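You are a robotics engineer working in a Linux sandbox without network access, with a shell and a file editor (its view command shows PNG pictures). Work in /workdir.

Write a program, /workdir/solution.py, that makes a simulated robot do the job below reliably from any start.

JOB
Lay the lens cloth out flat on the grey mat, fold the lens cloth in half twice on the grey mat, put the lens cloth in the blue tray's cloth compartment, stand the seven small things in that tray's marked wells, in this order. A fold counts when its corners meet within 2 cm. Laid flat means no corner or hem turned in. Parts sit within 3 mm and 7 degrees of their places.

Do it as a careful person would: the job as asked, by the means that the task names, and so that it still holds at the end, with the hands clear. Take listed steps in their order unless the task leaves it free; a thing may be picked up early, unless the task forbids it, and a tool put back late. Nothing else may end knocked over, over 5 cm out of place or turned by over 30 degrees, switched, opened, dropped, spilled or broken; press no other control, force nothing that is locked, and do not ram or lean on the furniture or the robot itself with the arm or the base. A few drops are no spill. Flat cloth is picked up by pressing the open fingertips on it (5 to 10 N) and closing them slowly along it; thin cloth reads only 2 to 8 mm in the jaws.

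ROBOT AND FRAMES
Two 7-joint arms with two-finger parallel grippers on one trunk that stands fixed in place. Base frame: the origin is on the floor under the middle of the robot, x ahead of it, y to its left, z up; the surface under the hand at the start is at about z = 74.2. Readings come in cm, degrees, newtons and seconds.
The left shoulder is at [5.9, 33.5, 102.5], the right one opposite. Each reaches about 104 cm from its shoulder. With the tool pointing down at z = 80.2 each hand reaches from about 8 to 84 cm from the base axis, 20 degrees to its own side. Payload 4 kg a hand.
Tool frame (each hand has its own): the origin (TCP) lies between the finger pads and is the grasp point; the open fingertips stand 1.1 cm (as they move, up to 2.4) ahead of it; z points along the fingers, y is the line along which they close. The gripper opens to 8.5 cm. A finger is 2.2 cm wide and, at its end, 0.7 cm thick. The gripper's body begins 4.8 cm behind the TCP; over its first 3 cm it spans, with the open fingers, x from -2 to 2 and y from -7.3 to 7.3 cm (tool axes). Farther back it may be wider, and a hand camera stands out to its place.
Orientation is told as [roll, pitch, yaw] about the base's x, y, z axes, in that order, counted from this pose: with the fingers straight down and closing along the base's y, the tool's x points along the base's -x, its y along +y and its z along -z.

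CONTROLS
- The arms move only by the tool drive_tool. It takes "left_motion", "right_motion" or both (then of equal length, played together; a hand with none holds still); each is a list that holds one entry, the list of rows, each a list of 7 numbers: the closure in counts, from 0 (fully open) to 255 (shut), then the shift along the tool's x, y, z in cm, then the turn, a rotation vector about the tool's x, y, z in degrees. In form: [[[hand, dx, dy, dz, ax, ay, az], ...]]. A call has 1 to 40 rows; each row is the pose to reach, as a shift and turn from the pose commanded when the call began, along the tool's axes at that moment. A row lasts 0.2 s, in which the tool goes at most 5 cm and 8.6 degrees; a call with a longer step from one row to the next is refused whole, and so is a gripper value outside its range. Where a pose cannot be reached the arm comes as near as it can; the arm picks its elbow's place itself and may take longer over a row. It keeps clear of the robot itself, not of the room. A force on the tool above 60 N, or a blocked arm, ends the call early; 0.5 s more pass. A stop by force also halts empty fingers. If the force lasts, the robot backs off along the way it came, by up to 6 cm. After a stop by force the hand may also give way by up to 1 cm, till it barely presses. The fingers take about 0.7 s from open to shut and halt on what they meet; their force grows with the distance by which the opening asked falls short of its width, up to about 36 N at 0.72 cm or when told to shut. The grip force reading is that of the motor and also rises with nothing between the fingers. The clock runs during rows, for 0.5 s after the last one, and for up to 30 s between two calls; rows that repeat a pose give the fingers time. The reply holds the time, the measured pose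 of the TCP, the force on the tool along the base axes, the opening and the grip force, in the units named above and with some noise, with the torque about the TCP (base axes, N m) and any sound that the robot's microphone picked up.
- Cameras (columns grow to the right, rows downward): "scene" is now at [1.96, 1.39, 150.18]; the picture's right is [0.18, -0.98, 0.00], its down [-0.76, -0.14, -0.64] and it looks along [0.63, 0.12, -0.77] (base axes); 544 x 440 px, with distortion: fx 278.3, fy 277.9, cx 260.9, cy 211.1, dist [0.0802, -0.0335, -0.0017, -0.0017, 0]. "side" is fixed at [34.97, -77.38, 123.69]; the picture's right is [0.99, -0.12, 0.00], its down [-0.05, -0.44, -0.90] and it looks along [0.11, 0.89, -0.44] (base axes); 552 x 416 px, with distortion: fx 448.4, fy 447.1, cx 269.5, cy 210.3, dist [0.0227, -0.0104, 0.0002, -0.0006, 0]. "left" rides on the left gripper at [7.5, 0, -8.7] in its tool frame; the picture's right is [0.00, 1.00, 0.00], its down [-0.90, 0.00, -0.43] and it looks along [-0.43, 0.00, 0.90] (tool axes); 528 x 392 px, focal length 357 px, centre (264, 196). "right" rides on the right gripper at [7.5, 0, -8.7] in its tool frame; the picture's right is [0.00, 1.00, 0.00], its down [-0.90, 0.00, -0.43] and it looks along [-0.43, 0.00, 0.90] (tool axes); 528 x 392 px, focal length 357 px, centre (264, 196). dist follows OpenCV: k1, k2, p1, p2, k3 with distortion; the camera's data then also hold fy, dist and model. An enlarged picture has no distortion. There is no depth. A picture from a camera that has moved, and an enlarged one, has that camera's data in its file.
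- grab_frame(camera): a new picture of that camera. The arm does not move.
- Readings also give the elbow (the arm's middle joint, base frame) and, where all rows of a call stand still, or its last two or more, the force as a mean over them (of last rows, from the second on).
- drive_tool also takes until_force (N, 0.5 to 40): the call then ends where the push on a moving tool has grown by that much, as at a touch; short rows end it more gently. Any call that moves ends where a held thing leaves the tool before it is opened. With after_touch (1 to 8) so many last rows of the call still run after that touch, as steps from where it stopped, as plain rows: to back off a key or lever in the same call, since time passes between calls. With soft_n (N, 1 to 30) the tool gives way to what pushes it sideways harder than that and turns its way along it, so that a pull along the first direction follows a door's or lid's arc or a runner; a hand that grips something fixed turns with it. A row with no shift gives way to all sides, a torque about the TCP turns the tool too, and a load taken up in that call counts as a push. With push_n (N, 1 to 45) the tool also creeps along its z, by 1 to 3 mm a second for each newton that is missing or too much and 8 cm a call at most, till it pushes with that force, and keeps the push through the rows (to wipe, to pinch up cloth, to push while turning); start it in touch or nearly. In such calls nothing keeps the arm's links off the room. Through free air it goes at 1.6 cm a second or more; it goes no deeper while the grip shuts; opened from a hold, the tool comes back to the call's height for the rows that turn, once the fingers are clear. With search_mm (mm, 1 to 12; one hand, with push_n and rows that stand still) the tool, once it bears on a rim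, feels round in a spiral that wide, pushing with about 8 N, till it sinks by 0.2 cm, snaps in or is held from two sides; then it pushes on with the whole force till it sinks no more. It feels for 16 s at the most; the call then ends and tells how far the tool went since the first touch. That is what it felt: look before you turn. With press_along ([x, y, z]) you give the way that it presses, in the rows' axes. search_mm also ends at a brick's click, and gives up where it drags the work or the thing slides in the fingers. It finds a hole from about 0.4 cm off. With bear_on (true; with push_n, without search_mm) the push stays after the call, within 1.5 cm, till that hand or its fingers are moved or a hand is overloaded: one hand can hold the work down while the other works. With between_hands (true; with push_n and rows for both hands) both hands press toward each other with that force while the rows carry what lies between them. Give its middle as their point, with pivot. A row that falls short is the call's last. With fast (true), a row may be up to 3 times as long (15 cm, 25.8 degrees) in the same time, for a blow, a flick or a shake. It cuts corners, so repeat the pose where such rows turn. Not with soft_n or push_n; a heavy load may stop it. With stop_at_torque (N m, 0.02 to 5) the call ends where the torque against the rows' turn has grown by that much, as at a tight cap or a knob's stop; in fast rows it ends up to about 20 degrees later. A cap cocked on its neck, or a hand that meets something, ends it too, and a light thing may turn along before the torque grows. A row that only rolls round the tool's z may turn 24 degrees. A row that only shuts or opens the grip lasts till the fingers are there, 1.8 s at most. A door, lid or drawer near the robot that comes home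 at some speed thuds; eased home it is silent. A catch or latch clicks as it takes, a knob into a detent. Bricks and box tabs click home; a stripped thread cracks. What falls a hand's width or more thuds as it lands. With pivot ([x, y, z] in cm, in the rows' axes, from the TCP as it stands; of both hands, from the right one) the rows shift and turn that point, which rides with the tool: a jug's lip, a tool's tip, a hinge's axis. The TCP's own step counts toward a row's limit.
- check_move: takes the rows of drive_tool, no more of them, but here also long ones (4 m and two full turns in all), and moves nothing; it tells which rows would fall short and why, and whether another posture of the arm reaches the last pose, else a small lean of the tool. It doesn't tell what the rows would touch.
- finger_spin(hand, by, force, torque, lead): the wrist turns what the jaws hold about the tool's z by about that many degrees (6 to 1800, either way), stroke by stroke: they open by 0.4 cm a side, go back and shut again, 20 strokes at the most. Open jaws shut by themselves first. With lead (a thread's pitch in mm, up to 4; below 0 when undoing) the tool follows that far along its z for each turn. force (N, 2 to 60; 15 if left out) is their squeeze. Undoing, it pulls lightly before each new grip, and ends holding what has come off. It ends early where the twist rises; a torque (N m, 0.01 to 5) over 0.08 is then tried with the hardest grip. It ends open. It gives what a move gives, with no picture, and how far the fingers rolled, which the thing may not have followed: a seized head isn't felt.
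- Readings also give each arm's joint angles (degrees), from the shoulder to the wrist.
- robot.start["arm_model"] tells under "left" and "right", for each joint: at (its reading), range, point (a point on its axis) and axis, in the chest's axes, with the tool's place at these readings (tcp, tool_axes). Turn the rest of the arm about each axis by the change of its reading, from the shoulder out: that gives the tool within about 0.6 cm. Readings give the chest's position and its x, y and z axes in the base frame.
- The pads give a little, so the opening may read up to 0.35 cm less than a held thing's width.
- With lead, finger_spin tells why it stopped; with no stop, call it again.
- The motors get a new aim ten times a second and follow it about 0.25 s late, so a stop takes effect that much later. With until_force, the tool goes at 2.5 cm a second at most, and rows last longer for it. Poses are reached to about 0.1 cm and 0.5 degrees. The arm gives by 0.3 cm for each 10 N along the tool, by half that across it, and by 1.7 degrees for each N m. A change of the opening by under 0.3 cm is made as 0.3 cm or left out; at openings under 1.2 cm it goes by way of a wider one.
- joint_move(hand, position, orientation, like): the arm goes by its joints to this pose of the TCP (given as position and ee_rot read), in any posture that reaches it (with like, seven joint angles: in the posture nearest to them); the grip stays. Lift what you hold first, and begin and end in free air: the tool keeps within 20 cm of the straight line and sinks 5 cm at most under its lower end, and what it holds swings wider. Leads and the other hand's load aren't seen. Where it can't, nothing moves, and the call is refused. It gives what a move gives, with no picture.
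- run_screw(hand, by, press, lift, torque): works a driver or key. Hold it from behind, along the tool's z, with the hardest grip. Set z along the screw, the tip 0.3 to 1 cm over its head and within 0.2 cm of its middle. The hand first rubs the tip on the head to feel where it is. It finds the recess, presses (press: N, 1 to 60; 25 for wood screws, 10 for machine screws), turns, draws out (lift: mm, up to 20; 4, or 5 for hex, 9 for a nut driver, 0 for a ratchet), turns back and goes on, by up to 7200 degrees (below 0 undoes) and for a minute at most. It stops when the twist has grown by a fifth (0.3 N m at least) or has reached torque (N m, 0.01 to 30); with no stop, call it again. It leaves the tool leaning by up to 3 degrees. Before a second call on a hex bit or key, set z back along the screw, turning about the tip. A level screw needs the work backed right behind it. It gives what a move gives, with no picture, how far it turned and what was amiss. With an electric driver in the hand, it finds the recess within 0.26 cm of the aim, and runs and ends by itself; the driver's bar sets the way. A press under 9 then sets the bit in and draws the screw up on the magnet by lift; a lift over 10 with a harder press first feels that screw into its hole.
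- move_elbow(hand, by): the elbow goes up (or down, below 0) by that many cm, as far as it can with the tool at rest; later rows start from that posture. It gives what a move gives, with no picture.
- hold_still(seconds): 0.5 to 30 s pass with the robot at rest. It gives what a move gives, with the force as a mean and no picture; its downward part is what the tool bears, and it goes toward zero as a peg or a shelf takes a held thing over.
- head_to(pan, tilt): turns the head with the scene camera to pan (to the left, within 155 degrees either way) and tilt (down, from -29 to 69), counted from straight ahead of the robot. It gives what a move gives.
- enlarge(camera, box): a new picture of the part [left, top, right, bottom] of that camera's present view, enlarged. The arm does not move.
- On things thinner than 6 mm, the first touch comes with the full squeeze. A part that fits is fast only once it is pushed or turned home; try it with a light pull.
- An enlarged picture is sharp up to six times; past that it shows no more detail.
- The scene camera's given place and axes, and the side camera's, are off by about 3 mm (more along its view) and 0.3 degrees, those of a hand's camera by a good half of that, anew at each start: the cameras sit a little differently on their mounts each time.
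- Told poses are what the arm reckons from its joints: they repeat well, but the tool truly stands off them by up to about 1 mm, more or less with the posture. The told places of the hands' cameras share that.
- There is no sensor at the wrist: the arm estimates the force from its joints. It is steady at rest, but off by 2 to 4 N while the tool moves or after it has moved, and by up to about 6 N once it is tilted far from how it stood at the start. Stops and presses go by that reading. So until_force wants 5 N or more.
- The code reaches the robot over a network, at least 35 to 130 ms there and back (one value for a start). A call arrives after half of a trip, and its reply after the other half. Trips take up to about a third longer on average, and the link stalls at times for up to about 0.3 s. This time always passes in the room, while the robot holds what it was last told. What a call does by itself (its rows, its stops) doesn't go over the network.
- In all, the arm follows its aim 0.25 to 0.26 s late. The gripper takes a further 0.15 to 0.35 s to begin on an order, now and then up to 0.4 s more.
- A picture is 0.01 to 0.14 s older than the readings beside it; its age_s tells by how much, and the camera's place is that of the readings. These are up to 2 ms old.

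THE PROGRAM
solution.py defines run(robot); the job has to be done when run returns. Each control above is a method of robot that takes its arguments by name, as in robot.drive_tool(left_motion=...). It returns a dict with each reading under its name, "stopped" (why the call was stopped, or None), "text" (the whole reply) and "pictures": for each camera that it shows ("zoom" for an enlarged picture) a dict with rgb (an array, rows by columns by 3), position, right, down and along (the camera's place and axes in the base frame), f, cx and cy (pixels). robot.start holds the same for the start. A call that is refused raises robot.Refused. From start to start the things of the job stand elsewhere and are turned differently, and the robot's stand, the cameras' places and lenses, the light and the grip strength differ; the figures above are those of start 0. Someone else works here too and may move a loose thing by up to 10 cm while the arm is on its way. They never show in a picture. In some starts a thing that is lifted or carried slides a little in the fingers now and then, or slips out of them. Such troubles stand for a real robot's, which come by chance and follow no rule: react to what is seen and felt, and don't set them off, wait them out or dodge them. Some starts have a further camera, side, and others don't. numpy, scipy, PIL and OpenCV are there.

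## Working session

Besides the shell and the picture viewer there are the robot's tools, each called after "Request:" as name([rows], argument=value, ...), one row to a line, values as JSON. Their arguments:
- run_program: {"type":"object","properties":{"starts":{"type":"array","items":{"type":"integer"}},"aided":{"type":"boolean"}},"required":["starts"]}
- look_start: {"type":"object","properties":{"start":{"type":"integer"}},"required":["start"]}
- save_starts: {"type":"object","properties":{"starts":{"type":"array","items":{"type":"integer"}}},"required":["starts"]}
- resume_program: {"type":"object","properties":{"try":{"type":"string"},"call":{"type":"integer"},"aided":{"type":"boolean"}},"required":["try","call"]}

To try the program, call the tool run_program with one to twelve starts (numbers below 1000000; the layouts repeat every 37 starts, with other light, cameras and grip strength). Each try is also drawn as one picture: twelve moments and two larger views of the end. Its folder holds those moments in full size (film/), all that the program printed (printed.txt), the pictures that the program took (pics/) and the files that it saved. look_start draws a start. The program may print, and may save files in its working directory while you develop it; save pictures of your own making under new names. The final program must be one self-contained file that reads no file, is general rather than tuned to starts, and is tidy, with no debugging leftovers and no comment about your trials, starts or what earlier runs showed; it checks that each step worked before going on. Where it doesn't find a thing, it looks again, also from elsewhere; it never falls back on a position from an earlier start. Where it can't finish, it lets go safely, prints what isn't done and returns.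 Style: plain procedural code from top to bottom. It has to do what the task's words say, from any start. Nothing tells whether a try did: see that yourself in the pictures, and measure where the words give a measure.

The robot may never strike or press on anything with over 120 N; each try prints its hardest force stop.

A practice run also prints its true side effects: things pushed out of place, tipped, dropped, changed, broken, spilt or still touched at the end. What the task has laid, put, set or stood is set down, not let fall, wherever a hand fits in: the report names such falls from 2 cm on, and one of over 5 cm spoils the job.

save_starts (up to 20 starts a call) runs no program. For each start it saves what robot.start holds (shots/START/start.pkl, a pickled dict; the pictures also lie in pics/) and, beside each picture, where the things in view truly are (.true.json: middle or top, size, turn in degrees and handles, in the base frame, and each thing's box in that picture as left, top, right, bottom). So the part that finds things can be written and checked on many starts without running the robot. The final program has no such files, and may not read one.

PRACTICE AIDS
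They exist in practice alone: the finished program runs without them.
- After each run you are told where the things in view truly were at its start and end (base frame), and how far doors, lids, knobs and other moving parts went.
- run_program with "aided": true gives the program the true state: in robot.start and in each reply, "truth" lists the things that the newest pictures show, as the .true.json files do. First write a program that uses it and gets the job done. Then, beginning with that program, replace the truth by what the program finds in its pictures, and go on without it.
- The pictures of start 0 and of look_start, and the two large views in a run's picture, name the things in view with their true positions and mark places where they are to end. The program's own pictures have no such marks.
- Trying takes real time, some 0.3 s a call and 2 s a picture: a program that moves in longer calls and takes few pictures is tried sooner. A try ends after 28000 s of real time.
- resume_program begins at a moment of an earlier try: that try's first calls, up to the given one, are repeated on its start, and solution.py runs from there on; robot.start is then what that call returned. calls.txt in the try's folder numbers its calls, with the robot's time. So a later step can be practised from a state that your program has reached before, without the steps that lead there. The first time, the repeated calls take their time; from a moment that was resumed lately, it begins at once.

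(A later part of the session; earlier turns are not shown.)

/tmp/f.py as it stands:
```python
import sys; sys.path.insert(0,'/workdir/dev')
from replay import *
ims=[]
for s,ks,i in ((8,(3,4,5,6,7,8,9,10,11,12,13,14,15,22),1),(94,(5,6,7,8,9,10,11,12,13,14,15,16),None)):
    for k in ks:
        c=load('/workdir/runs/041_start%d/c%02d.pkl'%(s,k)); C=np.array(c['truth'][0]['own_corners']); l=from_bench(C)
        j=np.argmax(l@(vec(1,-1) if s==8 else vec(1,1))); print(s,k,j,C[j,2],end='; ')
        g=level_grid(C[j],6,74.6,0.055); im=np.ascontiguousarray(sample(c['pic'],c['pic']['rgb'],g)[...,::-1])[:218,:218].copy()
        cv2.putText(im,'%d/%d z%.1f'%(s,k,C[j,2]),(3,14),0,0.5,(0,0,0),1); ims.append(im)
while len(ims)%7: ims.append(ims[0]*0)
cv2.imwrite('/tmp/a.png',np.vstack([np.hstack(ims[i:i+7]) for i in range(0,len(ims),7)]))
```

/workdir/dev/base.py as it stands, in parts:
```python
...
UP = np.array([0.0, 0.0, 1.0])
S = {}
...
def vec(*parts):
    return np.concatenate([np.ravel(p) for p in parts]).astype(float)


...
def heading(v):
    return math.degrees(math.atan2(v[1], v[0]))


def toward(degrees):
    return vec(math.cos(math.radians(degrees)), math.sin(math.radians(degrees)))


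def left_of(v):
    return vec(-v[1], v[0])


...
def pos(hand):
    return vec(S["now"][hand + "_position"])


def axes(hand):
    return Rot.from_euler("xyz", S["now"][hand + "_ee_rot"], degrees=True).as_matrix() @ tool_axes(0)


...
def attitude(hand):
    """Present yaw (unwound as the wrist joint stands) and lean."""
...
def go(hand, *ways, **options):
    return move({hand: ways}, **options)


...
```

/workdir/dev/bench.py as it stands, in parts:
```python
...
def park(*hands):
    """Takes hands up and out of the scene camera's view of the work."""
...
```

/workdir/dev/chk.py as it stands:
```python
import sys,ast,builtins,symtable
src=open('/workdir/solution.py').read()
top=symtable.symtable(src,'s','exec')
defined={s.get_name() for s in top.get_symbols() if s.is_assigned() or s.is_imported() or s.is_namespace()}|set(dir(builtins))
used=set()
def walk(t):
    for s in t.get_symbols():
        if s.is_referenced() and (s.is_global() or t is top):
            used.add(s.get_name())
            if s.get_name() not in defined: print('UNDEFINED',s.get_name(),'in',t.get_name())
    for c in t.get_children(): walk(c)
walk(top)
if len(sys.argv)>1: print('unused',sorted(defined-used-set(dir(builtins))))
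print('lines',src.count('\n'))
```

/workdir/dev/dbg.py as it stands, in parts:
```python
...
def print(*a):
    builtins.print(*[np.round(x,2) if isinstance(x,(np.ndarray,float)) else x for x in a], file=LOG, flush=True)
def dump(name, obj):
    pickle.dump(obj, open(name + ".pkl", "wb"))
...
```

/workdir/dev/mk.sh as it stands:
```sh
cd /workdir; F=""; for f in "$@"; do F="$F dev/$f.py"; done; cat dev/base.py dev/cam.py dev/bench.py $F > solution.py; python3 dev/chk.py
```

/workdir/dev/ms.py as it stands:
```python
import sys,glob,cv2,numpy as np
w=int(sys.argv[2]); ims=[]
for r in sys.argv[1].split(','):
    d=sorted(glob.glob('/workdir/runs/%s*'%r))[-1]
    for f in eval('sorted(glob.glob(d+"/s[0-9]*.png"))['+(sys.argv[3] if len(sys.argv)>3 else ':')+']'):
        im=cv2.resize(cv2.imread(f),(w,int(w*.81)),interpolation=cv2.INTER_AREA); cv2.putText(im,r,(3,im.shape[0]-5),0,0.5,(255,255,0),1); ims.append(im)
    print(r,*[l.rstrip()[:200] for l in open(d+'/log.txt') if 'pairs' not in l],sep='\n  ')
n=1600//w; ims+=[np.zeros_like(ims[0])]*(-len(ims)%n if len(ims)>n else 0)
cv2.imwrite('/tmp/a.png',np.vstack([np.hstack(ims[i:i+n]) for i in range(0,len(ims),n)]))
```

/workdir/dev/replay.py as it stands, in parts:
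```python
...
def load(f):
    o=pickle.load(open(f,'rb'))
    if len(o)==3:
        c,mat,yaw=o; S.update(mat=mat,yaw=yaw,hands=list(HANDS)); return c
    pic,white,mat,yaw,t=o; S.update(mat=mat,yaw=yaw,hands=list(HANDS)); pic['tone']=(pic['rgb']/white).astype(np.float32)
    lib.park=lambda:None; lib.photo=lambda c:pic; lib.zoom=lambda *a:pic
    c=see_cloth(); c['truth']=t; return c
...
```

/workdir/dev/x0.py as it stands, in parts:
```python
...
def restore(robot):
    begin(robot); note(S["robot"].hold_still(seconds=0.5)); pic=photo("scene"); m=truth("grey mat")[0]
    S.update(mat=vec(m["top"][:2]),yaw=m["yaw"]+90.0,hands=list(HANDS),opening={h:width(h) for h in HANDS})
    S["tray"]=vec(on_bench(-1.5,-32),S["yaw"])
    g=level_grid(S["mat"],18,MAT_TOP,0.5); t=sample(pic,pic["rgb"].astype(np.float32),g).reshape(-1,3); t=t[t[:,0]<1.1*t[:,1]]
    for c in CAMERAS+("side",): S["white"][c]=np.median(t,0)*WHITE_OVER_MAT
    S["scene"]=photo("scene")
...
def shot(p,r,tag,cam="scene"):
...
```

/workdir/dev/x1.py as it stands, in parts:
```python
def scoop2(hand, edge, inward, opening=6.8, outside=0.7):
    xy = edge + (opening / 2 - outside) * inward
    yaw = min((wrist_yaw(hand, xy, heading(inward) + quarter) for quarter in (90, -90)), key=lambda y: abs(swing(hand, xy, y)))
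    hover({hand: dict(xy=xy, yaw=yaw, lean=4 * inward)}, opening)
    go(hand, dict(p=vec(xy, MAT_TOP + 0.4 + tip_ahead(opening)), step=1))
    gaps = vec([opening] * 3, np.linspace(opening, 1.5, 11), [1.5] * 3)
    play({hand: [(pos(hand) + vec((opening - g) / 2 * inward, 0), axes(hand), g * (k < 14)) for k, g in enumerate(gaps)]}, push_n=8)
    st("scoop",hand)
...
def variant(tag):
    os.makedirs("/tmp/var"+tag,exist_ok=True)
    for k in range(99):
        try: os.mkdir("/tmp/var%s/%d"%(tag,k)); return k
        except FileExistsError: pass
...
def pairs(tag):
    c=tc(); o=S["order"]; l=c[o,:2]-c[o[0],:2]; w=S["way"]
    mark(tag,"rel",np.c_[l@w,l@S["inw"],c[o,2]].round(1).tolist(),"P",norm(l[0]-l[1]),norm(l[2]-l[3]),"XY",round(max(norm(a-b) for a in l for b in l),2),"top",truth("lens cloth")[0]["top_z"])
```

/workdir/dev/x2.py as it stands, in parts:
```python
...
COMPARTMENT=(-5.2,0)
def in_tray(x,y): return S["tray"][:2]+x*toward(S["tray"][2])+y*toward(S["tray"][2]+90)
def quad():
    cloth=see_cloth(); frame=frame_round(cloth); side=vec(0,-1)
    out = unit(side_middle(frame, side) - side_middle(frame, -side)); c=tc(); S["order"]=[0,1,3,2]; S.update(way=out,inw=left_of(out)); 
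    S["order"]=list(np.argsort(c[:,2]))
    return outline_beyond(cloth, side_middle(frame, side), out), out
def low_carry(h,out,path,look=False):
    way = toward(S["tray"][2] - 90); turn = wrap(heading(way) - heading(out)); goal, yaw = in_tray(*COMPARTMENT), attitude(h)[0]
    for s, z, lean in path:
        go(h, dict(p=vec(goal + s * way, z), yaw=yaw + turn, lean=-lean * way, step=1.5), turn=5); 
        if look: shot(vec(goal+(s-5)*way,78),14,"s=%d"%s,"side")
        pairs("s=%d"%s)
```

View /tmp/a.png

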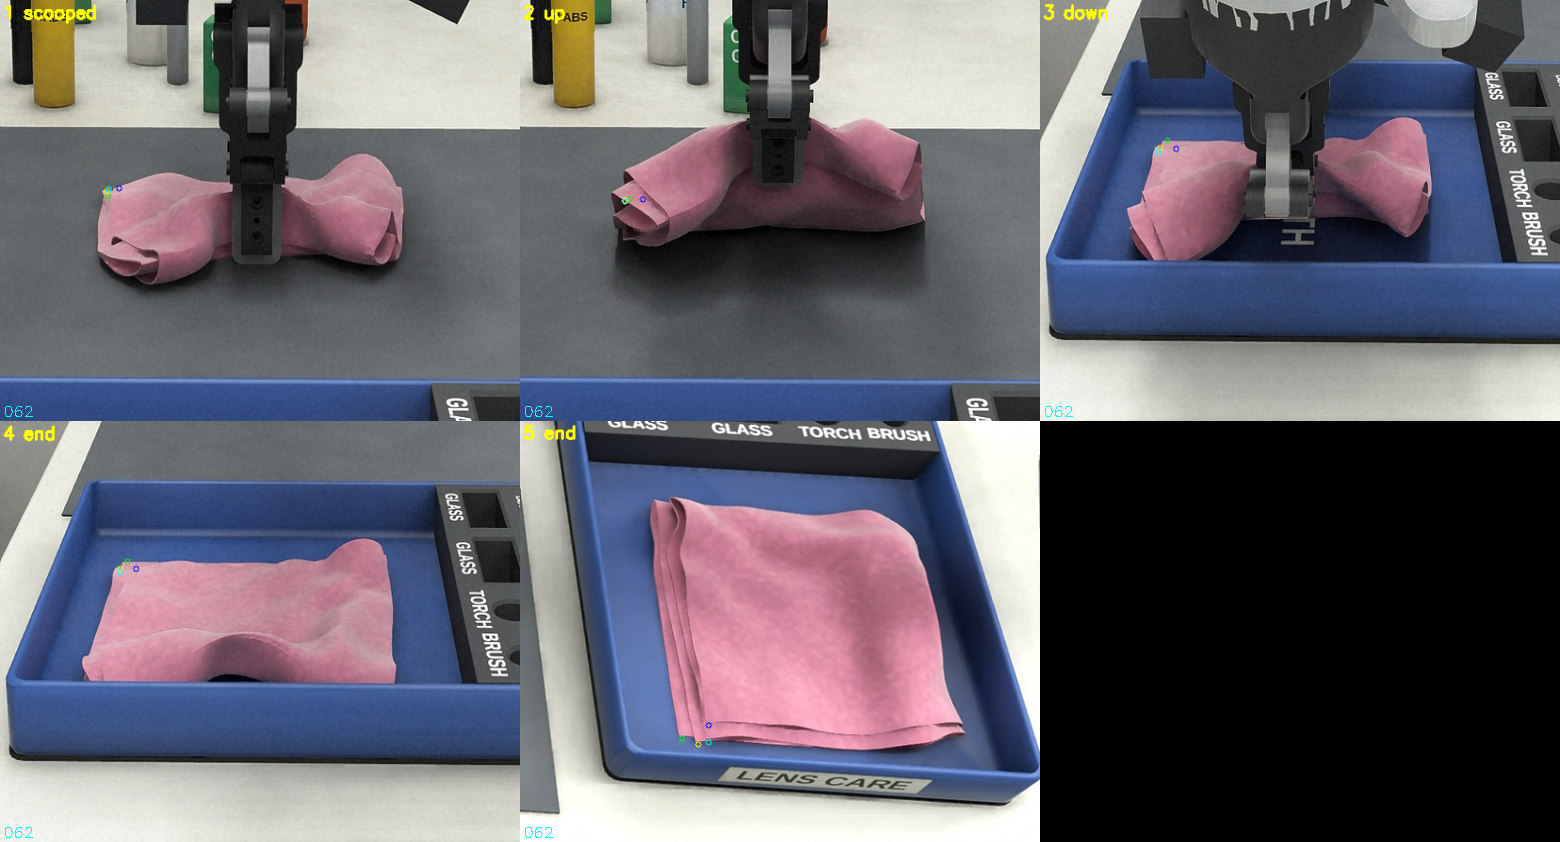

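```bash
cd /workdir; cat > dev/e44.py <<'E'
def run(robot):
    restore(robot); h="right"; edge,out=quad(); pairs("start"); M=vec(edge-7*out,75); k=variant("44"); print(k)
    if k==0:
        off=-2.2*left_of(out)
        scoop2(h,edge+off,-out); pairs("scooped"); start=pos(h)[:2]
        go(h, dict(p=vec(start + 2*out, 80), lean=-10 * out, step=1.5), rest=1); pairs("up"); shot(M,12,"up","side")
        S["tray"][:2]+=off
        low_carry(h,out,((-15,83,10),(-7,83,10),(0,81,10),(5,78.8,15))); G=vec(in_tray(*COMPARTMENT),75); shot(G,13,"down","side")
        go(h, dict(opening=4), rest=3); pairs("open")
        go(h, dict(p=pos(h) - 4 * axes(h)[:, 2], step=1.5), dict(p=pos(h) + 10 * UP)); park(h); pairs("end"); shot(G,13,"end","side"); shot(G,13,"end")
    else:
        scoop2(h,edge,-out); pairs("scooped"); start=pos(h)[:2]; yaw=attitude(h)[0]; C=edge-13*out
        go(h, dict(p=vec(start, 81), lean=-15 * out, step=1.5), dict(p=vec(start-2*out, 86), lean=-10 * out, step=1.5),rest=1); pairs("up"); shot(M,12,"up","side")
        P=pos(h)[:2]-5*out
        go(h,*[dict(p=vec(P+(5+a/45)*toward(heading(out)+a),86),yaw=yaw+a,lean=-10*toward(heading(out)+a),step=1.5) for a in range(15,91,15)],turn=5)
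        w=left_of(out); S.update(way=w,inw=left_of(w)); pairs("turned"); shot(vec(P,78),14,"turned","side")
        go(h,dict(p=vec(P+12*w,82),step=1.5),dict(p=vec(P+17*w,78.8),lean=-15*w,step=1.5)); pairs("down")
        go(h, dict(opening=4), rest=3)
        go(h, dict(p=pos(h) - 4 * axes(h)[:, 2], step=1.5), dict(p=pos(h) + 10 * UP)); park(h); pairs("end"); G=vec(P+12*w,75); shot(G,13,"end","side"); shot(G,13,"end")
E
sh dev/mk.sh see cloth fold dbg x0 x1 x2 e44
```

```text
lines 1373
```

Request:
resume_program(try="061_start40", call=187, aided=true)

```text
start 40: the program ran to its end; ended at 393 s after 35 calls; force stops 0; side effects: none; picture: runs/063_start40/film.png
truly, at the start (base frame, cm): lens cloth middle [67.0, 28.2, 75.9], its own corners [[61.4, 36.9, 74.1], [68.5, 30.5, 74.1], [72.9, 15.4, 74.1], [63.7, 25.0, 76.2]], 20% lying open; grey mat top [51.5, -5.5, 74.2], turned -90.0 degrees; blue tray's cloth compartment top [44.8, -37.5, 74.4], turned -90.0 degrees; air blower middle [49.9, 32.1, 79.2], turned -85.0 degrees; lens fluid bottle middle [42.6, 27.9, 78.6], turned -23.0 degrees; swab tube middle [37.2, 18.6, 78.5], turned -102.0 degrees; pen torch middle [35.2, 23.0, 78.1], turned -118.0 degrees; lens brush middle [44.2, 23.0, 78.4], turned -74.0 degrees; cover glass box middle [48.1, 17.1, 76.5], turned -14.0 degrees; cover glass box middle [37.0, 38.6, 76.5], turned 97.0 degrees
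truly, at the end (base frame, cm): lens cloth middle [44.2, -39.8, 75.0], its own corners [[37.2, -33.2, 74.5], [37.0, -33.4, 74.5], [36.9, -33.4, 74.6], [37.8, -33.3, 74.7]], 24% lying open; grey mat top [51.5, -5.5, 74.2], turned -90.0 degrees; blue tray's cloth compartment top [44.8, -37.5, 74.4], turned -90.0 degrees; air blower middle [49.9, 32.1, 79.2], turned -85.0 degrees; lens fluid bottle middle [42.6, 27.9, 78.6], turned -23.0 degrees; swab tube middle [37.2, 18.6, 78.5], turned -102.0 degrees; pen torch middle [35.2, 23.0, 78.1], turned -118.0 degrees; lens brush middle [44.2, 23.0, 78.4], turned -74.0 degrees; cover glass box middle [48.1, 17.1, 76.5], turned -14.0 degrees; cover glass box middle [37.0, 38.6, 76.5], turned 97.0 degrees; lens care tray middle [50.0, -37.5, 75.7], turned -90.0 degrees
```

Request:
resume_program(try="061_start40", call=187, aided=true)

```text
start 40: the program ran to its end; ended at 395 s after 30 calls; force stops 0; side effects: none; picture: runs/064_start40/film.png
truly, at the start (base frame, cm): lens cloth middle [67.0, 28.2, 75.9], its own corners [[61.4, 36.9, 74.1], [68.5, 30.5, 74.1], [72.9, 15.4, 74.1], [63.7, 25.0, 76.2]], 20% lying open; grey mat top [51.5, -5.5, 74.2], turned -90.0 degrees; blue tray's cloth compartment top [44.8, -37.5, 74.4], turned -90.0 degrees; air blower middle [49.9, 32.1, 79.2], turned -85.0 degrees; lens fluid bottle middle [42.6, 27.9, 78.6], turned -23.0 degrees; swab tube middle [37.2, 18.6, 78.5], turned -102.0 degrees; pen torch middle [35.2, 23.0, 78.1], turned -118.0 degrees; lens brush middle [44.2, 23.0, 78.4], turned -74.0 degrees; cover glass box middle [48.1, 17.1, 76.5], turned -14.0 degrees; cover glass box middle [37.0, 38.6, 76.5], turned 97.0 degrees
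truly, at the end (base frame, cm): lens cloth middle [62.3, 0.2, 75.0], its own corners [[54.4, -5.9, 74.3], [54.9, -6.5, 74.3], [55.1, -6.4, 74.4], [56.4, -6.1, 74.9]], 23% lying open; grey mat top [51.5, -5.5, 74.2], turned -90.0 degrees; blue tray's cloth compartment top [44.8, -37.5, 74.4], turned -90.0 degrees; air blower middle [49.9, 32.1, 79.2], turned -85.0 degrees; lens fluid bottle middle [42.6, 27.9, 78.6], turned -23.0 degrees; swab tube middle [37.2, 18.6, 78.5], turned -102.0 degrees; pen torch middle [35.2, 23.0, 78.1], turned -118.0 degrees; lens brush middle [44.2, 23.0, 78.4], turned -74.0 degrees; cover glass box middle [48.1, 17.1, 76.5], turned -14.0 degrees; cover glass box middle [37.0, 38.6, 76.5], turned 97.0 degrees; lens care tray middle [50.0, -37.5, 75.7], turned -90.0 degrees
```

```bash
cd /workdir; python3 dev/ms.py 063,064 400
```

```text
063
  #8 t=365 rt=7 start rel [[0.0, 0.0, 74.3], [-0.5, 0.0, 74.3], [-0.6, 0.2, 74.4], [-0.7, 0.6, 74.4]] P 0.5 0.41 XY 0.92 top 75.8
  0
  scoop r 376.9 [46.57, -6.84, 76.8] -180 [0. 4.] F [0.6, -2.6, 7.7] w 0.72 30.0
  #13 t=377 rt=41 scooped rel [[0.0, 0.0, 74.3], [-0.6, 0.0, 74.3], [-0.6, 0.1, 74.4], [-0.8, 0.7, 74.4]] P 0.6 0.63 XY 1.06 top 77.5
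  #15 t=378 rt=50 up rel [[0.0, 0.0, 74.3], [0.0, -0.3, 74.4], [0.0, -0.2, 74.5], [0.1, 0.3, 74.6]] P 0.3 0.51 XY 0.61 top 79.9
  #19 t=381 rt=66 s=-15 rel [[0.0, 0.0, 74.3], [0.1, -0.2, 74.3], [0.0, -0.2, 74.4], [0.0, 0.3, 74.5]] P 0.22 0.5 XY 0.51 top 83.2
  #21 t=383 rt=78 s=-7 rel [[0.0, 0.0, 74.3], [0.2, -0.3, 74.4], [0.2, -0.3, 74.5], [0.2, 0.4, 74.7]] P 0.36 0.7 XY 0.7 top 83.3
  #23 t=384 rt=91 s=0 rel [[0.0, 0.0, 74.5], [0.2, -0.3, 74.5], [0.1, -0.3, 74.6], [0.0, 0.6, 74.7]] P 0.36 0.91 XY 0.92 top 81.2
  #25 t=386 rt=101 s=5 rel [[0.0, 0.0, 74.5], [0.2, -0.2, 74.5], [0.2, -0.3, 74.6], [0.1, 0.6, 74.7]] P 0.28 0.91 XY 0.91 top 79.1
  #29 t=388 rt=115 open rel [[0.0, 0.0, 74.5], [0.2, -0.2, 74.5], [0.2, -0.3, 74.6], [0.1, 0.6, 74.7]] P 0.28 0.91 XY 0.91 top 78.1
  #32 t=393 rt=125 end rel [[0.0, 0.0, 74.5], [0.2, -0.2, 74.5], [0.2, -0.3, 74.6], [0.1, 0.6, 74.7]] P 0.28 0.91 XY 0.91 top 77.3
064
  #8 t=365 rt=9 start rel [[0.0, 0.0, 74.3], [-0.5, 0.0, 74.3], [-0.6, 0.2, 74.4], [-0.7, 0.6, 74.4]] P 0.5 0.41 XY 0.92 top 75.8
  1
  scoop r 376.7 [48.79, -6.9, 76.79] -180 [0. 4.] F [-1.8, -4.0, 8.3] w 0.84 31.2
  #13 t=377 rt=60 scooped rel [[0.0, 0.0, 74.3], [-0.7, 0.0, 74.3], [-0.8, 0.1, 74.4], [-0.7, 0.6, 74.5]] P 0.7 0.51 XY 0.92 top 77.4
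  #15 t=379 rt=79 up rel [[0.0, 0.0, 74.3], [-0.5, 0.1, 74.3], [-0.5, 0.1, 74.4], [0.3, 0.7, 75.0]] P 0.51 1.0 XY 1.0 top 86.3
  #19 t=384 rt=118 turned rel [[0.0, 0.0, 74.3], [-0.6, -0.9, 74.3], [-0.6, -0.7, 74.4], [0.1, -0.3, 75.4]] P 1.08 0.81 XY 1.08 top 86.7
  #23 t=387 rt=141 down rel [[0.0, 0.0, 74.3], [0.6, -0.6, 74.3], [0.8, -0.5, 74.4], [2.2, -0.1, 74.9]] P 0.85 1.46 XY 2.2 top 79.6
  #27 t=395 rt=158 end rel [[0.0, 0.0, 74.3], [0.5, -0.6, 74.3], [0.7, -0.5, 74.4], [2.0, -0.2, 74.9]] P 0.78 1.33 XY 2.01 top 77.7
```

View /tmp/a.png

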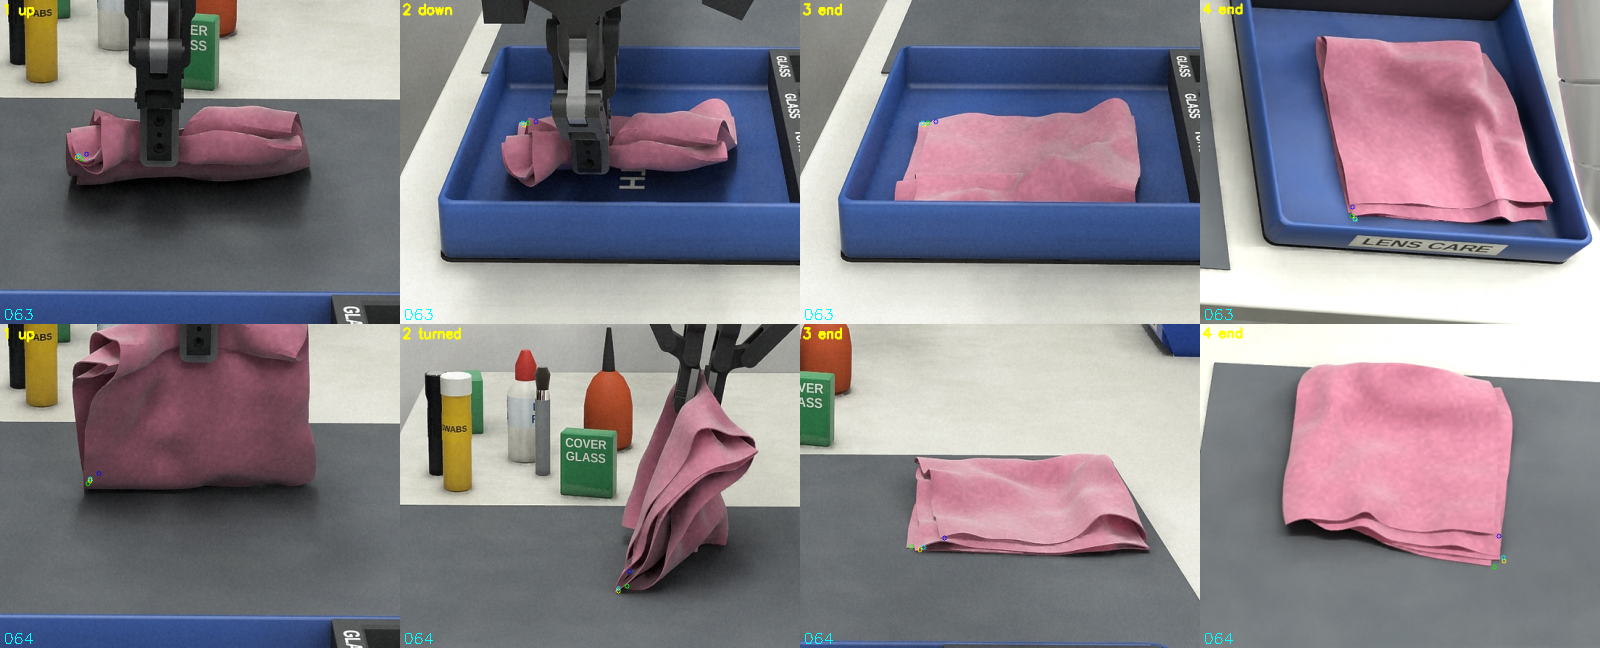

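```bash
cd /workdir; cat dev/truths.py; cat dev/lib.py; python3 - <<'E'
import json,glob,os
seen={}
for d in sorted(glob.glob('shots/*'),key=lambda d:int(os.path.basename(d))):
    s=int(os.path.basename(d)); f=glob.glob(d+'/**/*scene*.true.json',recursive=True)
    if not f or s%37 in seen: continue
    T=json.load(open(f[0])); T=T if isinstance(T,list) else T.get('things',T)
    m=[t for t in T if t['name']=='grey mat']; c=[t for t in T if t['name']=='lens cloth']
    seen[s%37]=(m[0]['top'][:2] if m else None, m[0]['yaw'] if m else None, c[0]['middle'][:2] if c else None)
for k in sorted(seen): print(k,seen[k])
json.dump(seen,open('/tmp/mats.json','w'))
E
```

```text
import json,pickle,glob,numpy as np
def things(s):
    T={}
    for f in glob.glob(f'/workdir/shots/{s}/pics/*.true.json'):
        for t in json.load(open(f))['things']:
            T[(t['name'],tuple(t.get('centre',t.get('top',[]))))]=t
    return list(T.values())
def one(s,name): return [t for t in things(s) if t['name']==name][0]
def start(s): return pickle.load(open(f'/workdir/shots/{s}/start.pkl','rb'))
import os
for _f in ("base","cam","bench","see","things","cloth","fold","main"):
    _p=f"/workdir/dev/{_f}.py"
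    if os.path.exists(_p): exec(compile(open(_p).read(),_p,"exec"))Traceback (most recent call last):
  File "<stdin>", line 8, in <module>
KeyError: 'middle'
```

```bash
cd /workdir; cat dev/see.py
```

```text
# ---------------------------------------------------------------- the small things and the tray: seeing them

BLOCK_TOP = 77.4
TRAY_FLOOR = 74.4
WELL_FLOOR = 74.8
TRAY_HALF = np.array([15.4, 10.4])
COMPARTMENT = (-5.2, 0.0)
BLOCK_MIDDLE = (9.78, 0.0)
BLOCK_HALF = (5.15, 9.87)
BOX, BLOCK = "cover glass box", "block of wells"
# Per thing: its wells (x, y in the tray), the TCP's height over its foot when held, its width there,
# and its parts from the top down, each a colour and rings of (height, radius).
THINGS = {
    BOX: dict(wells=((7.03, 6.78), (7.03, 0.95)), grip=5.7, across=1.8, parts=(("green", ((0, 1), (5, 1))),)),
    "air blower": dict(wells=((12.2, 6.5),), grip=5.8, across=4.5, parts=(
        ("black", ((6.7, 0.58), (10.4, 0.2))),
        ("orange", ((0, 1.9), (0.4, 2.25), (3.6, 2.25), (5, 2.0), (6.1, 1.3), (6.7, 0.6))))),
    "lens fluid bottle": dict(wells=((12.2, -0.41),), grip=5.9, across=3.3, parts=(
        ("red", ((6.8, 0.9), (8.1, 0.9), (9.2, 0.4))), ("white", ((0, 1.65), (5.6, 1.65), (6.6, 0.8))))),
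    "swab tube": dict(wells=((12.2, -6.81),), grip=5.9, across=2.4, parts=(
        ("white", ((7.5, 1.28), (9, 1.28))), ("yellow", ((0, 1.2), (7.5, 1.2))))),
    "lens brush": dict(wells=((7.02, -7.9),), grip=6.2, across=1.3, parts=(
        ("brown", ((7, 0.5), (7.8, 0.68), (8.8, 0.35))), ("grey", ((0, 0.64), (7, 0.64))))),
    "pen torch": dict(wells=((7.02, -3.99),), grip=7.6, across=1.95, parts=(
        ("black", ((6.6, 0.97), (8.2, 0.97))), ("black", ((0, 0.8), (6.6, 0.8))))),
}
# Per colour: its tone, and how far its hue and its brightness may stray.
COLOURS = {"green": ((0.38, 0.7, 0.5), 0.17, 0.6), "orange": ((0.76, 0.33, 0.2), 0.17, 0.6),
           "red": ((0.8, 0.26, 0.24), 0.17, 0.6), "yellow": ((0.76, 0.62, 0.23), 0.22, 0.6),
           "white": ((0.95, 0.95, 0.95), 0.13, 0.35), "grey": ((0.5, 0.51, 0.53), 0.11, 0.3),
           "brown": ((0.29, 0.26, 0.24), 0.11, 0.3), "black": ((0.17, 0.17, 0.17), 0.13, 0.5),
           "blue": ((0.25, 0.4, 0.75), 0.28, 0.8), "dark": ((0.33, 0.33, 0.33), 0.13, 0.5)}


def in_tray(x, y):
    return S["tray"][:2] + x * toward(S["tray"][2]) + y * toward(S["tray"][2] + 90)


def from_tray(p):
    d = np.asarray(p)[..., :2] - S["tray"][:2]
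    return np.stack([d @ toward(S["tray"][2]), d @ toward(S["tray"][2] + 90)], -1)


def ground(p):
    """The height of what a thing rests on: the table, the mat, the block or the folded cloth in the tray."""
    z = np.where(abs(from_bench(p)).max(-1) < MAT_HALF, MAT_TOP, TABLE_TOP)
    if "tray" not in S:
        return z
    q = from_tray(p)
    return np.where((abs(q) > TRAY_HALF).any(-1), z, np.where(q[..., 0] > 4.6, BLOCK_TOP, TRAY_FLOOR + 0.7))


def is_open_bench(p, margin):
    """Whether places lie behind the table's front edge and that far from the tray."""
    off_tray = (abs(from_tray(p)) > TRAY_HALF + margin).any(-1) if "tray" in S else True
    return off_tray & (from_bench(p)[..., 0] > -22)


def shade(tone):
    """Two measures of hue and one of brightness."""
    r, g, b = np.moveaxis(np.log(np.asarray(tone, np.float32) + 0.05), -1, 0)
    return np.stack([r - g, b - g, np.maximum(r, g)], -1)


def shaded(pic):
    """The picture with "shade", evened out for the camera's exposure by the table and the mat."""
    grid = level_grid(on_bench(8, 8), 60, TABLE_TOP, 1.0)
    seen = sample(pic, pic["tone"][..., 1], grid, np.nan) * np.where(ground(grid) > TABLE_TOP, WHITE_OVER_MAT[1], 1)
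    seen = seen[np.isfinite(seen) & is_open_bench(grid, 3)]
    return {**pic, "shade": shade(cv2.GaussianBlur(pic["tone"], (0, 0), 0.6) / (np.percentile(seen, 60) if len(seen) else 1))}


def shades_at(pic, points):
    return sample(pic, pic["shade"], points, (np.nan,) * 3)


def likeness(shades, colour):
    tone, hue, light = COLOURS[colour]
    return np.nan_to_num(np.exp(-0.5 * (((shades - shade(tone)) / np.float32([hue, hue, light])) ** 2).sum(-1)))


def edge_strength(pic, points, outs, gap):
    step = np.linalg.norm(shades_at(pic, points - gap * outs) - shades_at(pic, points + gap * outs), axis=-1)
    return np.nan_to_num(step / (step + 0.25))


def turned(yaw):
    return Rot.from_euler("z", yaw, degrees=True).as_matrix()


def footprint(kind):
    if kind == BOX:
        return np.array([(2.2, 0.9), (-2.2, 0.9), (-2.2, -0.9), (2.2, -0.9)])
    return np.array([toward(a) for a in range(0, 360, 15)])


def part_corners(kind, rings):
    return np.array([(r * x, r * y, z) for z, r in rings for x, y in footprint(kind)])


def all_corners(kind):
    return np.vstack([part_corners(kind, rings) for _, rings in THINGS[kind]["parts"]])


def resting(kind, xy, R):
    """A thing turned by R that rests on the bench with its middle over xy."""
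    if kind == BLOCK:
        return dict(kind=kind, xy=vec(xy), R=R, foot=vec(xy, BLOCK_TOP), stands=True)
    corners = all_corners(kind)
    foot = vec(xy - R[:2, 2] * corners[:, 2].max() / 2, ground(xy) - (corners @ R[2]).min())
    return dict(kind=kind, xy=vec(xy), R=R, foot=foot, stands=R[2, 2] > 0.9)


def along_loop(corners, view):
    """Evenly spaced points round a convex loop, and the ways out of it there as seen along view."""
    loop = np.r_[corners, corners[:1]]
    steps = np.cross(np.diff(loop, axis=0), unit(view))
    lengths = np.linalg.norm(steps, axis=1) + 1e-9
    at = np.interp(np.arange(0.2, lengths.sum(), 0.4), vec(0, np.cumsum(lengths)), range(len(loop)))
    k = at.astype(int)
    points, outs = loop[k] + (at - k)[:, None] * (loop[k + 1] - loop[k]), steps[k] / lengths[k, None]
    return points, outs * np.sign(((points - corners.mean(0)) * outs).sum(1, keepdims=True))


def block_outline(block):
    """The edges of the block's top: its border and the rims of its wells."""
    def loop(corners):
        return along_loop(block["foot"] + np.c_[corners, np.zeros(len(corners))] @ block["R"].T, UP)

    rims = []
    for kind, thing in THINGS.items():
        shape = np.sign(footprint(BOX)) * (0.95, 2.25) if kind == BOX else footprint(kind) * (thing["parts"][-1][1][1][1] + 0.07)
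        rims += [loop(shape + well - BLOCK_MIDDLE) for well in thing["wells"]]
    points, outs = np.concatenate(rims, axis=1)
    border, beyond = loop(np.sign(footprint(BOX)) * BLOCK_HALF)
    return [("dark", points, -outs), ("dark", border, beyond), ("blue", border, -beyond)]


def outline_of(thing, pic):
    """Per part: its colour, points along its outline as the camera sees it, and the ways out of it there."""
    if thing["kind"] == BLOCK:
        return block_outline(thing)
    nearer, parts = [], []
    for colour, rings in THINGS[thing["kind"]]["parts"]:
        corners = thing["foot"] + part_corners(thing["kind"], rings) @ thing["R"].T
        uv = project(pic, corners).astype(np.float32)
        hull = cv2.convexHull(uv, returnPoints=False)[:, 0]
        points, outs = along_loop(corners[hull], corners.mean(0) - pic["position"])
        shown = [all(cv2.pointPolygonTest(h, q.tolist(), False) < 0 for h in nearer) for q in project(pic, points)]
        nearer.append(uv[hull])
        if any(shown):
            parts.append((colour, points[shown], outs[shown]))
    return parts


def match(thing, pic, shifts, gap):
    """How well the picture shows the thing when moved by each shift: from 0 to 1."""
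    scores = []
    for colour, points, outs in outline_of(thing, pic):
        points = points + shifts[:, None]
        like = likeness(shades_at(pic, points - max(gap, 0.25) * outs), colour)
        scores.append(((like + like.mean(1, keepdims=True)) / 2 * edge_strength(pic, points, outs, gap)).mean(1))
    return np.prod(np.array(scores) + 0.02, axis=0) ** (1 / len(scores))


def best_place(kind, views, xy, turns, half, cell):
    """The resting place near xy, with one of the turns, that fits the views best."""
    shifts, found = level_grid((0, 0), half, 0, cell).reshape(-1, 3), []
    for R in turns:
        scores = np.mean([match(resting(kind, xy, R), pic, shifts, max(0.8 * cell, 0.1)) for pic in views], axis=0)
        near = np.linalg.norm(shifts - shifts[scores.argmax()], axis=1) < 3 * cell
        weights = np.maximum(scores - 0.95 * scores.max(), 0) * near
        found.append((scores.max(), xy + weights @ shifts[:, :2] / weights.sum(), R))
    score, xy, R = max(found, key=lambda f: f[0])
    return dict(resting(kind, xy, R), score=score)


def refined(thing, views):
    """The thing with its place and turn fitted closely."""
    kind, fitted = thing["kind"], thing
    for half, cell, spin in ((0.6, 0.15, 2.0), (0.25, 0.05, 0.5)):
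        spins = [0] if thing["stands"] and kind not in (BOX, BLOCK) else spin * np.arange(-4, 5) / (1 + 3 * (kind == BLOCK))
        fitted = best_place(kind, views, fitted["xy"], [turned(a) @ fitted["R"] for a in spins], half, cell)
    return dict(fitted, score=thing["score"], fit=fitted["score"])


def stances(kind, standing):
    """The turns in which a thing may stand, or lie."""
    yaws = range(0, 180, 12) if kind == BOX else [0] if standing else range(0, 360, 10)
    return [turned(yaw) @ Rot.from_euler("x", 0 if standing else 90, degrees=True).as_matrix() for yaw in yaws]


def likely_spots(kind, pic, middle, half):
    """Places on the bench over which the picture shows the thing's main colour against the bench's own."""
    colour = next(c for c, _ in THINGS[kind]["parts"][::-1] if c != "white")
    grid = level_grid(middle, half, 0, 0.4)
    grid[..., 2] = ground(grid) + 1.5
    shades = shades_at(pic, grid)
    light = np.nan_to_num(shades[..., 2])
    odd = abs(light - ndimage.median_filter(light, 11)) / 0.25 + np.nan_to_num(np.ptp(shades[..., :2], axis=-1))
    weight = cv2.GaussianBlur(likeness(shades, colour) * np.minimum(odd, 1) * (from_bench(grid)[..., 0] > -22), (0, 0), 1.5)
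    spots = []
    while len(spots) < 8 and weight.max() > 0.1:
        spots.append(grid[np.unravel_index(weight.argmax(), weight.shape)][:2])
        weight[np.linalg.norm(grid[..., :2] - spots[-1], axis=-1) < 3.5] = 0
    return spots


def scene_view(xy, half):
    turn_head(xy)
    return shaded(zoom("scene", S["scene"], [level_grid(xy, half, z, 2 * half) for z in (TABLE_TOP, 80)]))


def sightings(kind, pic, middle, half):
    """Poses in which the scene camera's picture may show the thing."""
    found, eye = [], pic["position"]
    for spot in likely_spots(kind, pic, middle, half):
        rise = 6.0 if kind == "lens fluid bottle" else 1.5
        under = spot + (eye[:2] - spot) * rise / (eye[2] - TABLE_TOP)
        found.append(best_place(kind, [pic], under, stances(kind, True), 3.6, 0.3))
    if sum(t["score"] > 0.28 for t in distinct(found)) < len(THINGS[kind]["wells"]):
        for spot in likely_spots(kind, pic, middle, half):
            found.append(best_place(kind, [pic], spot, stances(kind, False), 4.4, 0.4))
    return found


def distinct(things):
    """The sightings from the best down, without those that lie on a better one."""
    kept = []
    for thing in sorted(things, key=lambda t: -t["score"]):
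        if all(norm(thing["xy"] - other["xy"]) > 2.5 for other in kept):
            kept.append(thing)
    return kept


def survey(kinds, thorough=False):
    """Looks over the bench from the head for these loose things and notes the best sighting of each."""
    park()
    seen = []
    for k, area in enumerate(((-3, 38), (0, 0), (28, 38), (28, 0), (28, -38), (0, -45))):
        pic = scene_view(on_bench(*area), 23)
        seen += [t for kind in set(kinds) for t in sightings(kind, pic, on_bench(*area), 23)
                 if t["score"] > 0.16 and all(norm(t["xy"] - u["xy"]) > 3.3 for u in S["stowed"])]
        S["loose"] = [t for kind in set(kinds) for t in distinct(t for t in seen if t["kind"] == kind)[:kinds.count(kind)]]
        if not thorough and sum(t["score"] > 0.255 for t in S["loose"]) == len(kinds):
            break
    return distinct(t for t in seen if t["kind"] == kinds[0])


def fit_tray(views, half):
    """Fits the tray's pose, from near the one that is noted, to the edges of its block; tells whether it fits."""
    turns = [turned(S["tray"][2] + a) for a in np.arange(-3 * half, 3.1 * half, 1.0)]
    blocks = [refined(best_place(BLOCK, [pic], in_tray(*BLOCK_MIDDLE), turns, half, 0.25), [pic]) for pic in views]
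    if min(b["score"] for b in blocks) < 0.17 or norm(blocks[0]["xy"] - blocks[-1]["xy"]) > 1.2:
        return False
    way = unit(sum(b["R"][:2, 0] for b in blocks))
    S["tray"] = vec(np.mean([b["xy"] for b in blocks], axis=0) - BLOCK_MIDDLE[0] * way, heading(way))
    return True


def find_tray():
    """Finds the blue tray from the head; its block of wells is at the end that shows least blue."""
    park()
    for area in ((-1, -32), (15, -32), (-1, -45), (0, 0)):
        pic, grid = scene_view(on_bench(*area), 26), level_grid(on_bench(*area), 30, BLOCK_TOP - 1, 0.25)
        blue = (likeness(shades_at(pic, grid), "blue") > 0.3) & (abs(from_bench(grid)[..., 0] - 3) < 25.5)
        points = grid[largest(ndimage.binary_dilation(blue, iterations=2)) & blue][:, :2]
        if len(points) > 500:
            middle, size, turn = cv2.minAreaRect(points.astype(np.float32))
            way = toward(turn + 90 * (size[1] > size[0]))
            S["tray"] = vec(middle, heading(way * np.sign((middle - points.mean(0)) @ way)))
            if fit_tray([pic], 2.0):
                return True
    return False


def balls_of(thing):
    """Balls (x, y, z, radius) that fill a thing."""
    rings = np.array(sorted(ring for _, rings in THINGS[thing["kind"]]["parts"] for ring in rings))
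    heights = np.linspace(0.8, rings[-1, 0] - 0.4, 10)
    local = np.array([(x, 0, z) for x in ((-1.3, 0, 1.3) if thing["kind"] == BOX else (0,)) for z in heights])
    return np.c_[thing["foot"] + local @ thing["R"].T, np.interp(local[:, 2], *rings.T)]


def obstacles(save=None):
    """Balls for the tray's near wall and for all small things, save one that is about to be taken."""
    things = [t for t in S["loose"] + S["stowed"] if save is None or norm(t["xy"] - save["xy"]) > 2]
    wall = [vec(in_tray(x, 10.2), 76.6, 0.8) for x in np.arange(-15, 15.1)]
    return np.vstack([wall] + [balls_of(t) for t in things])
```

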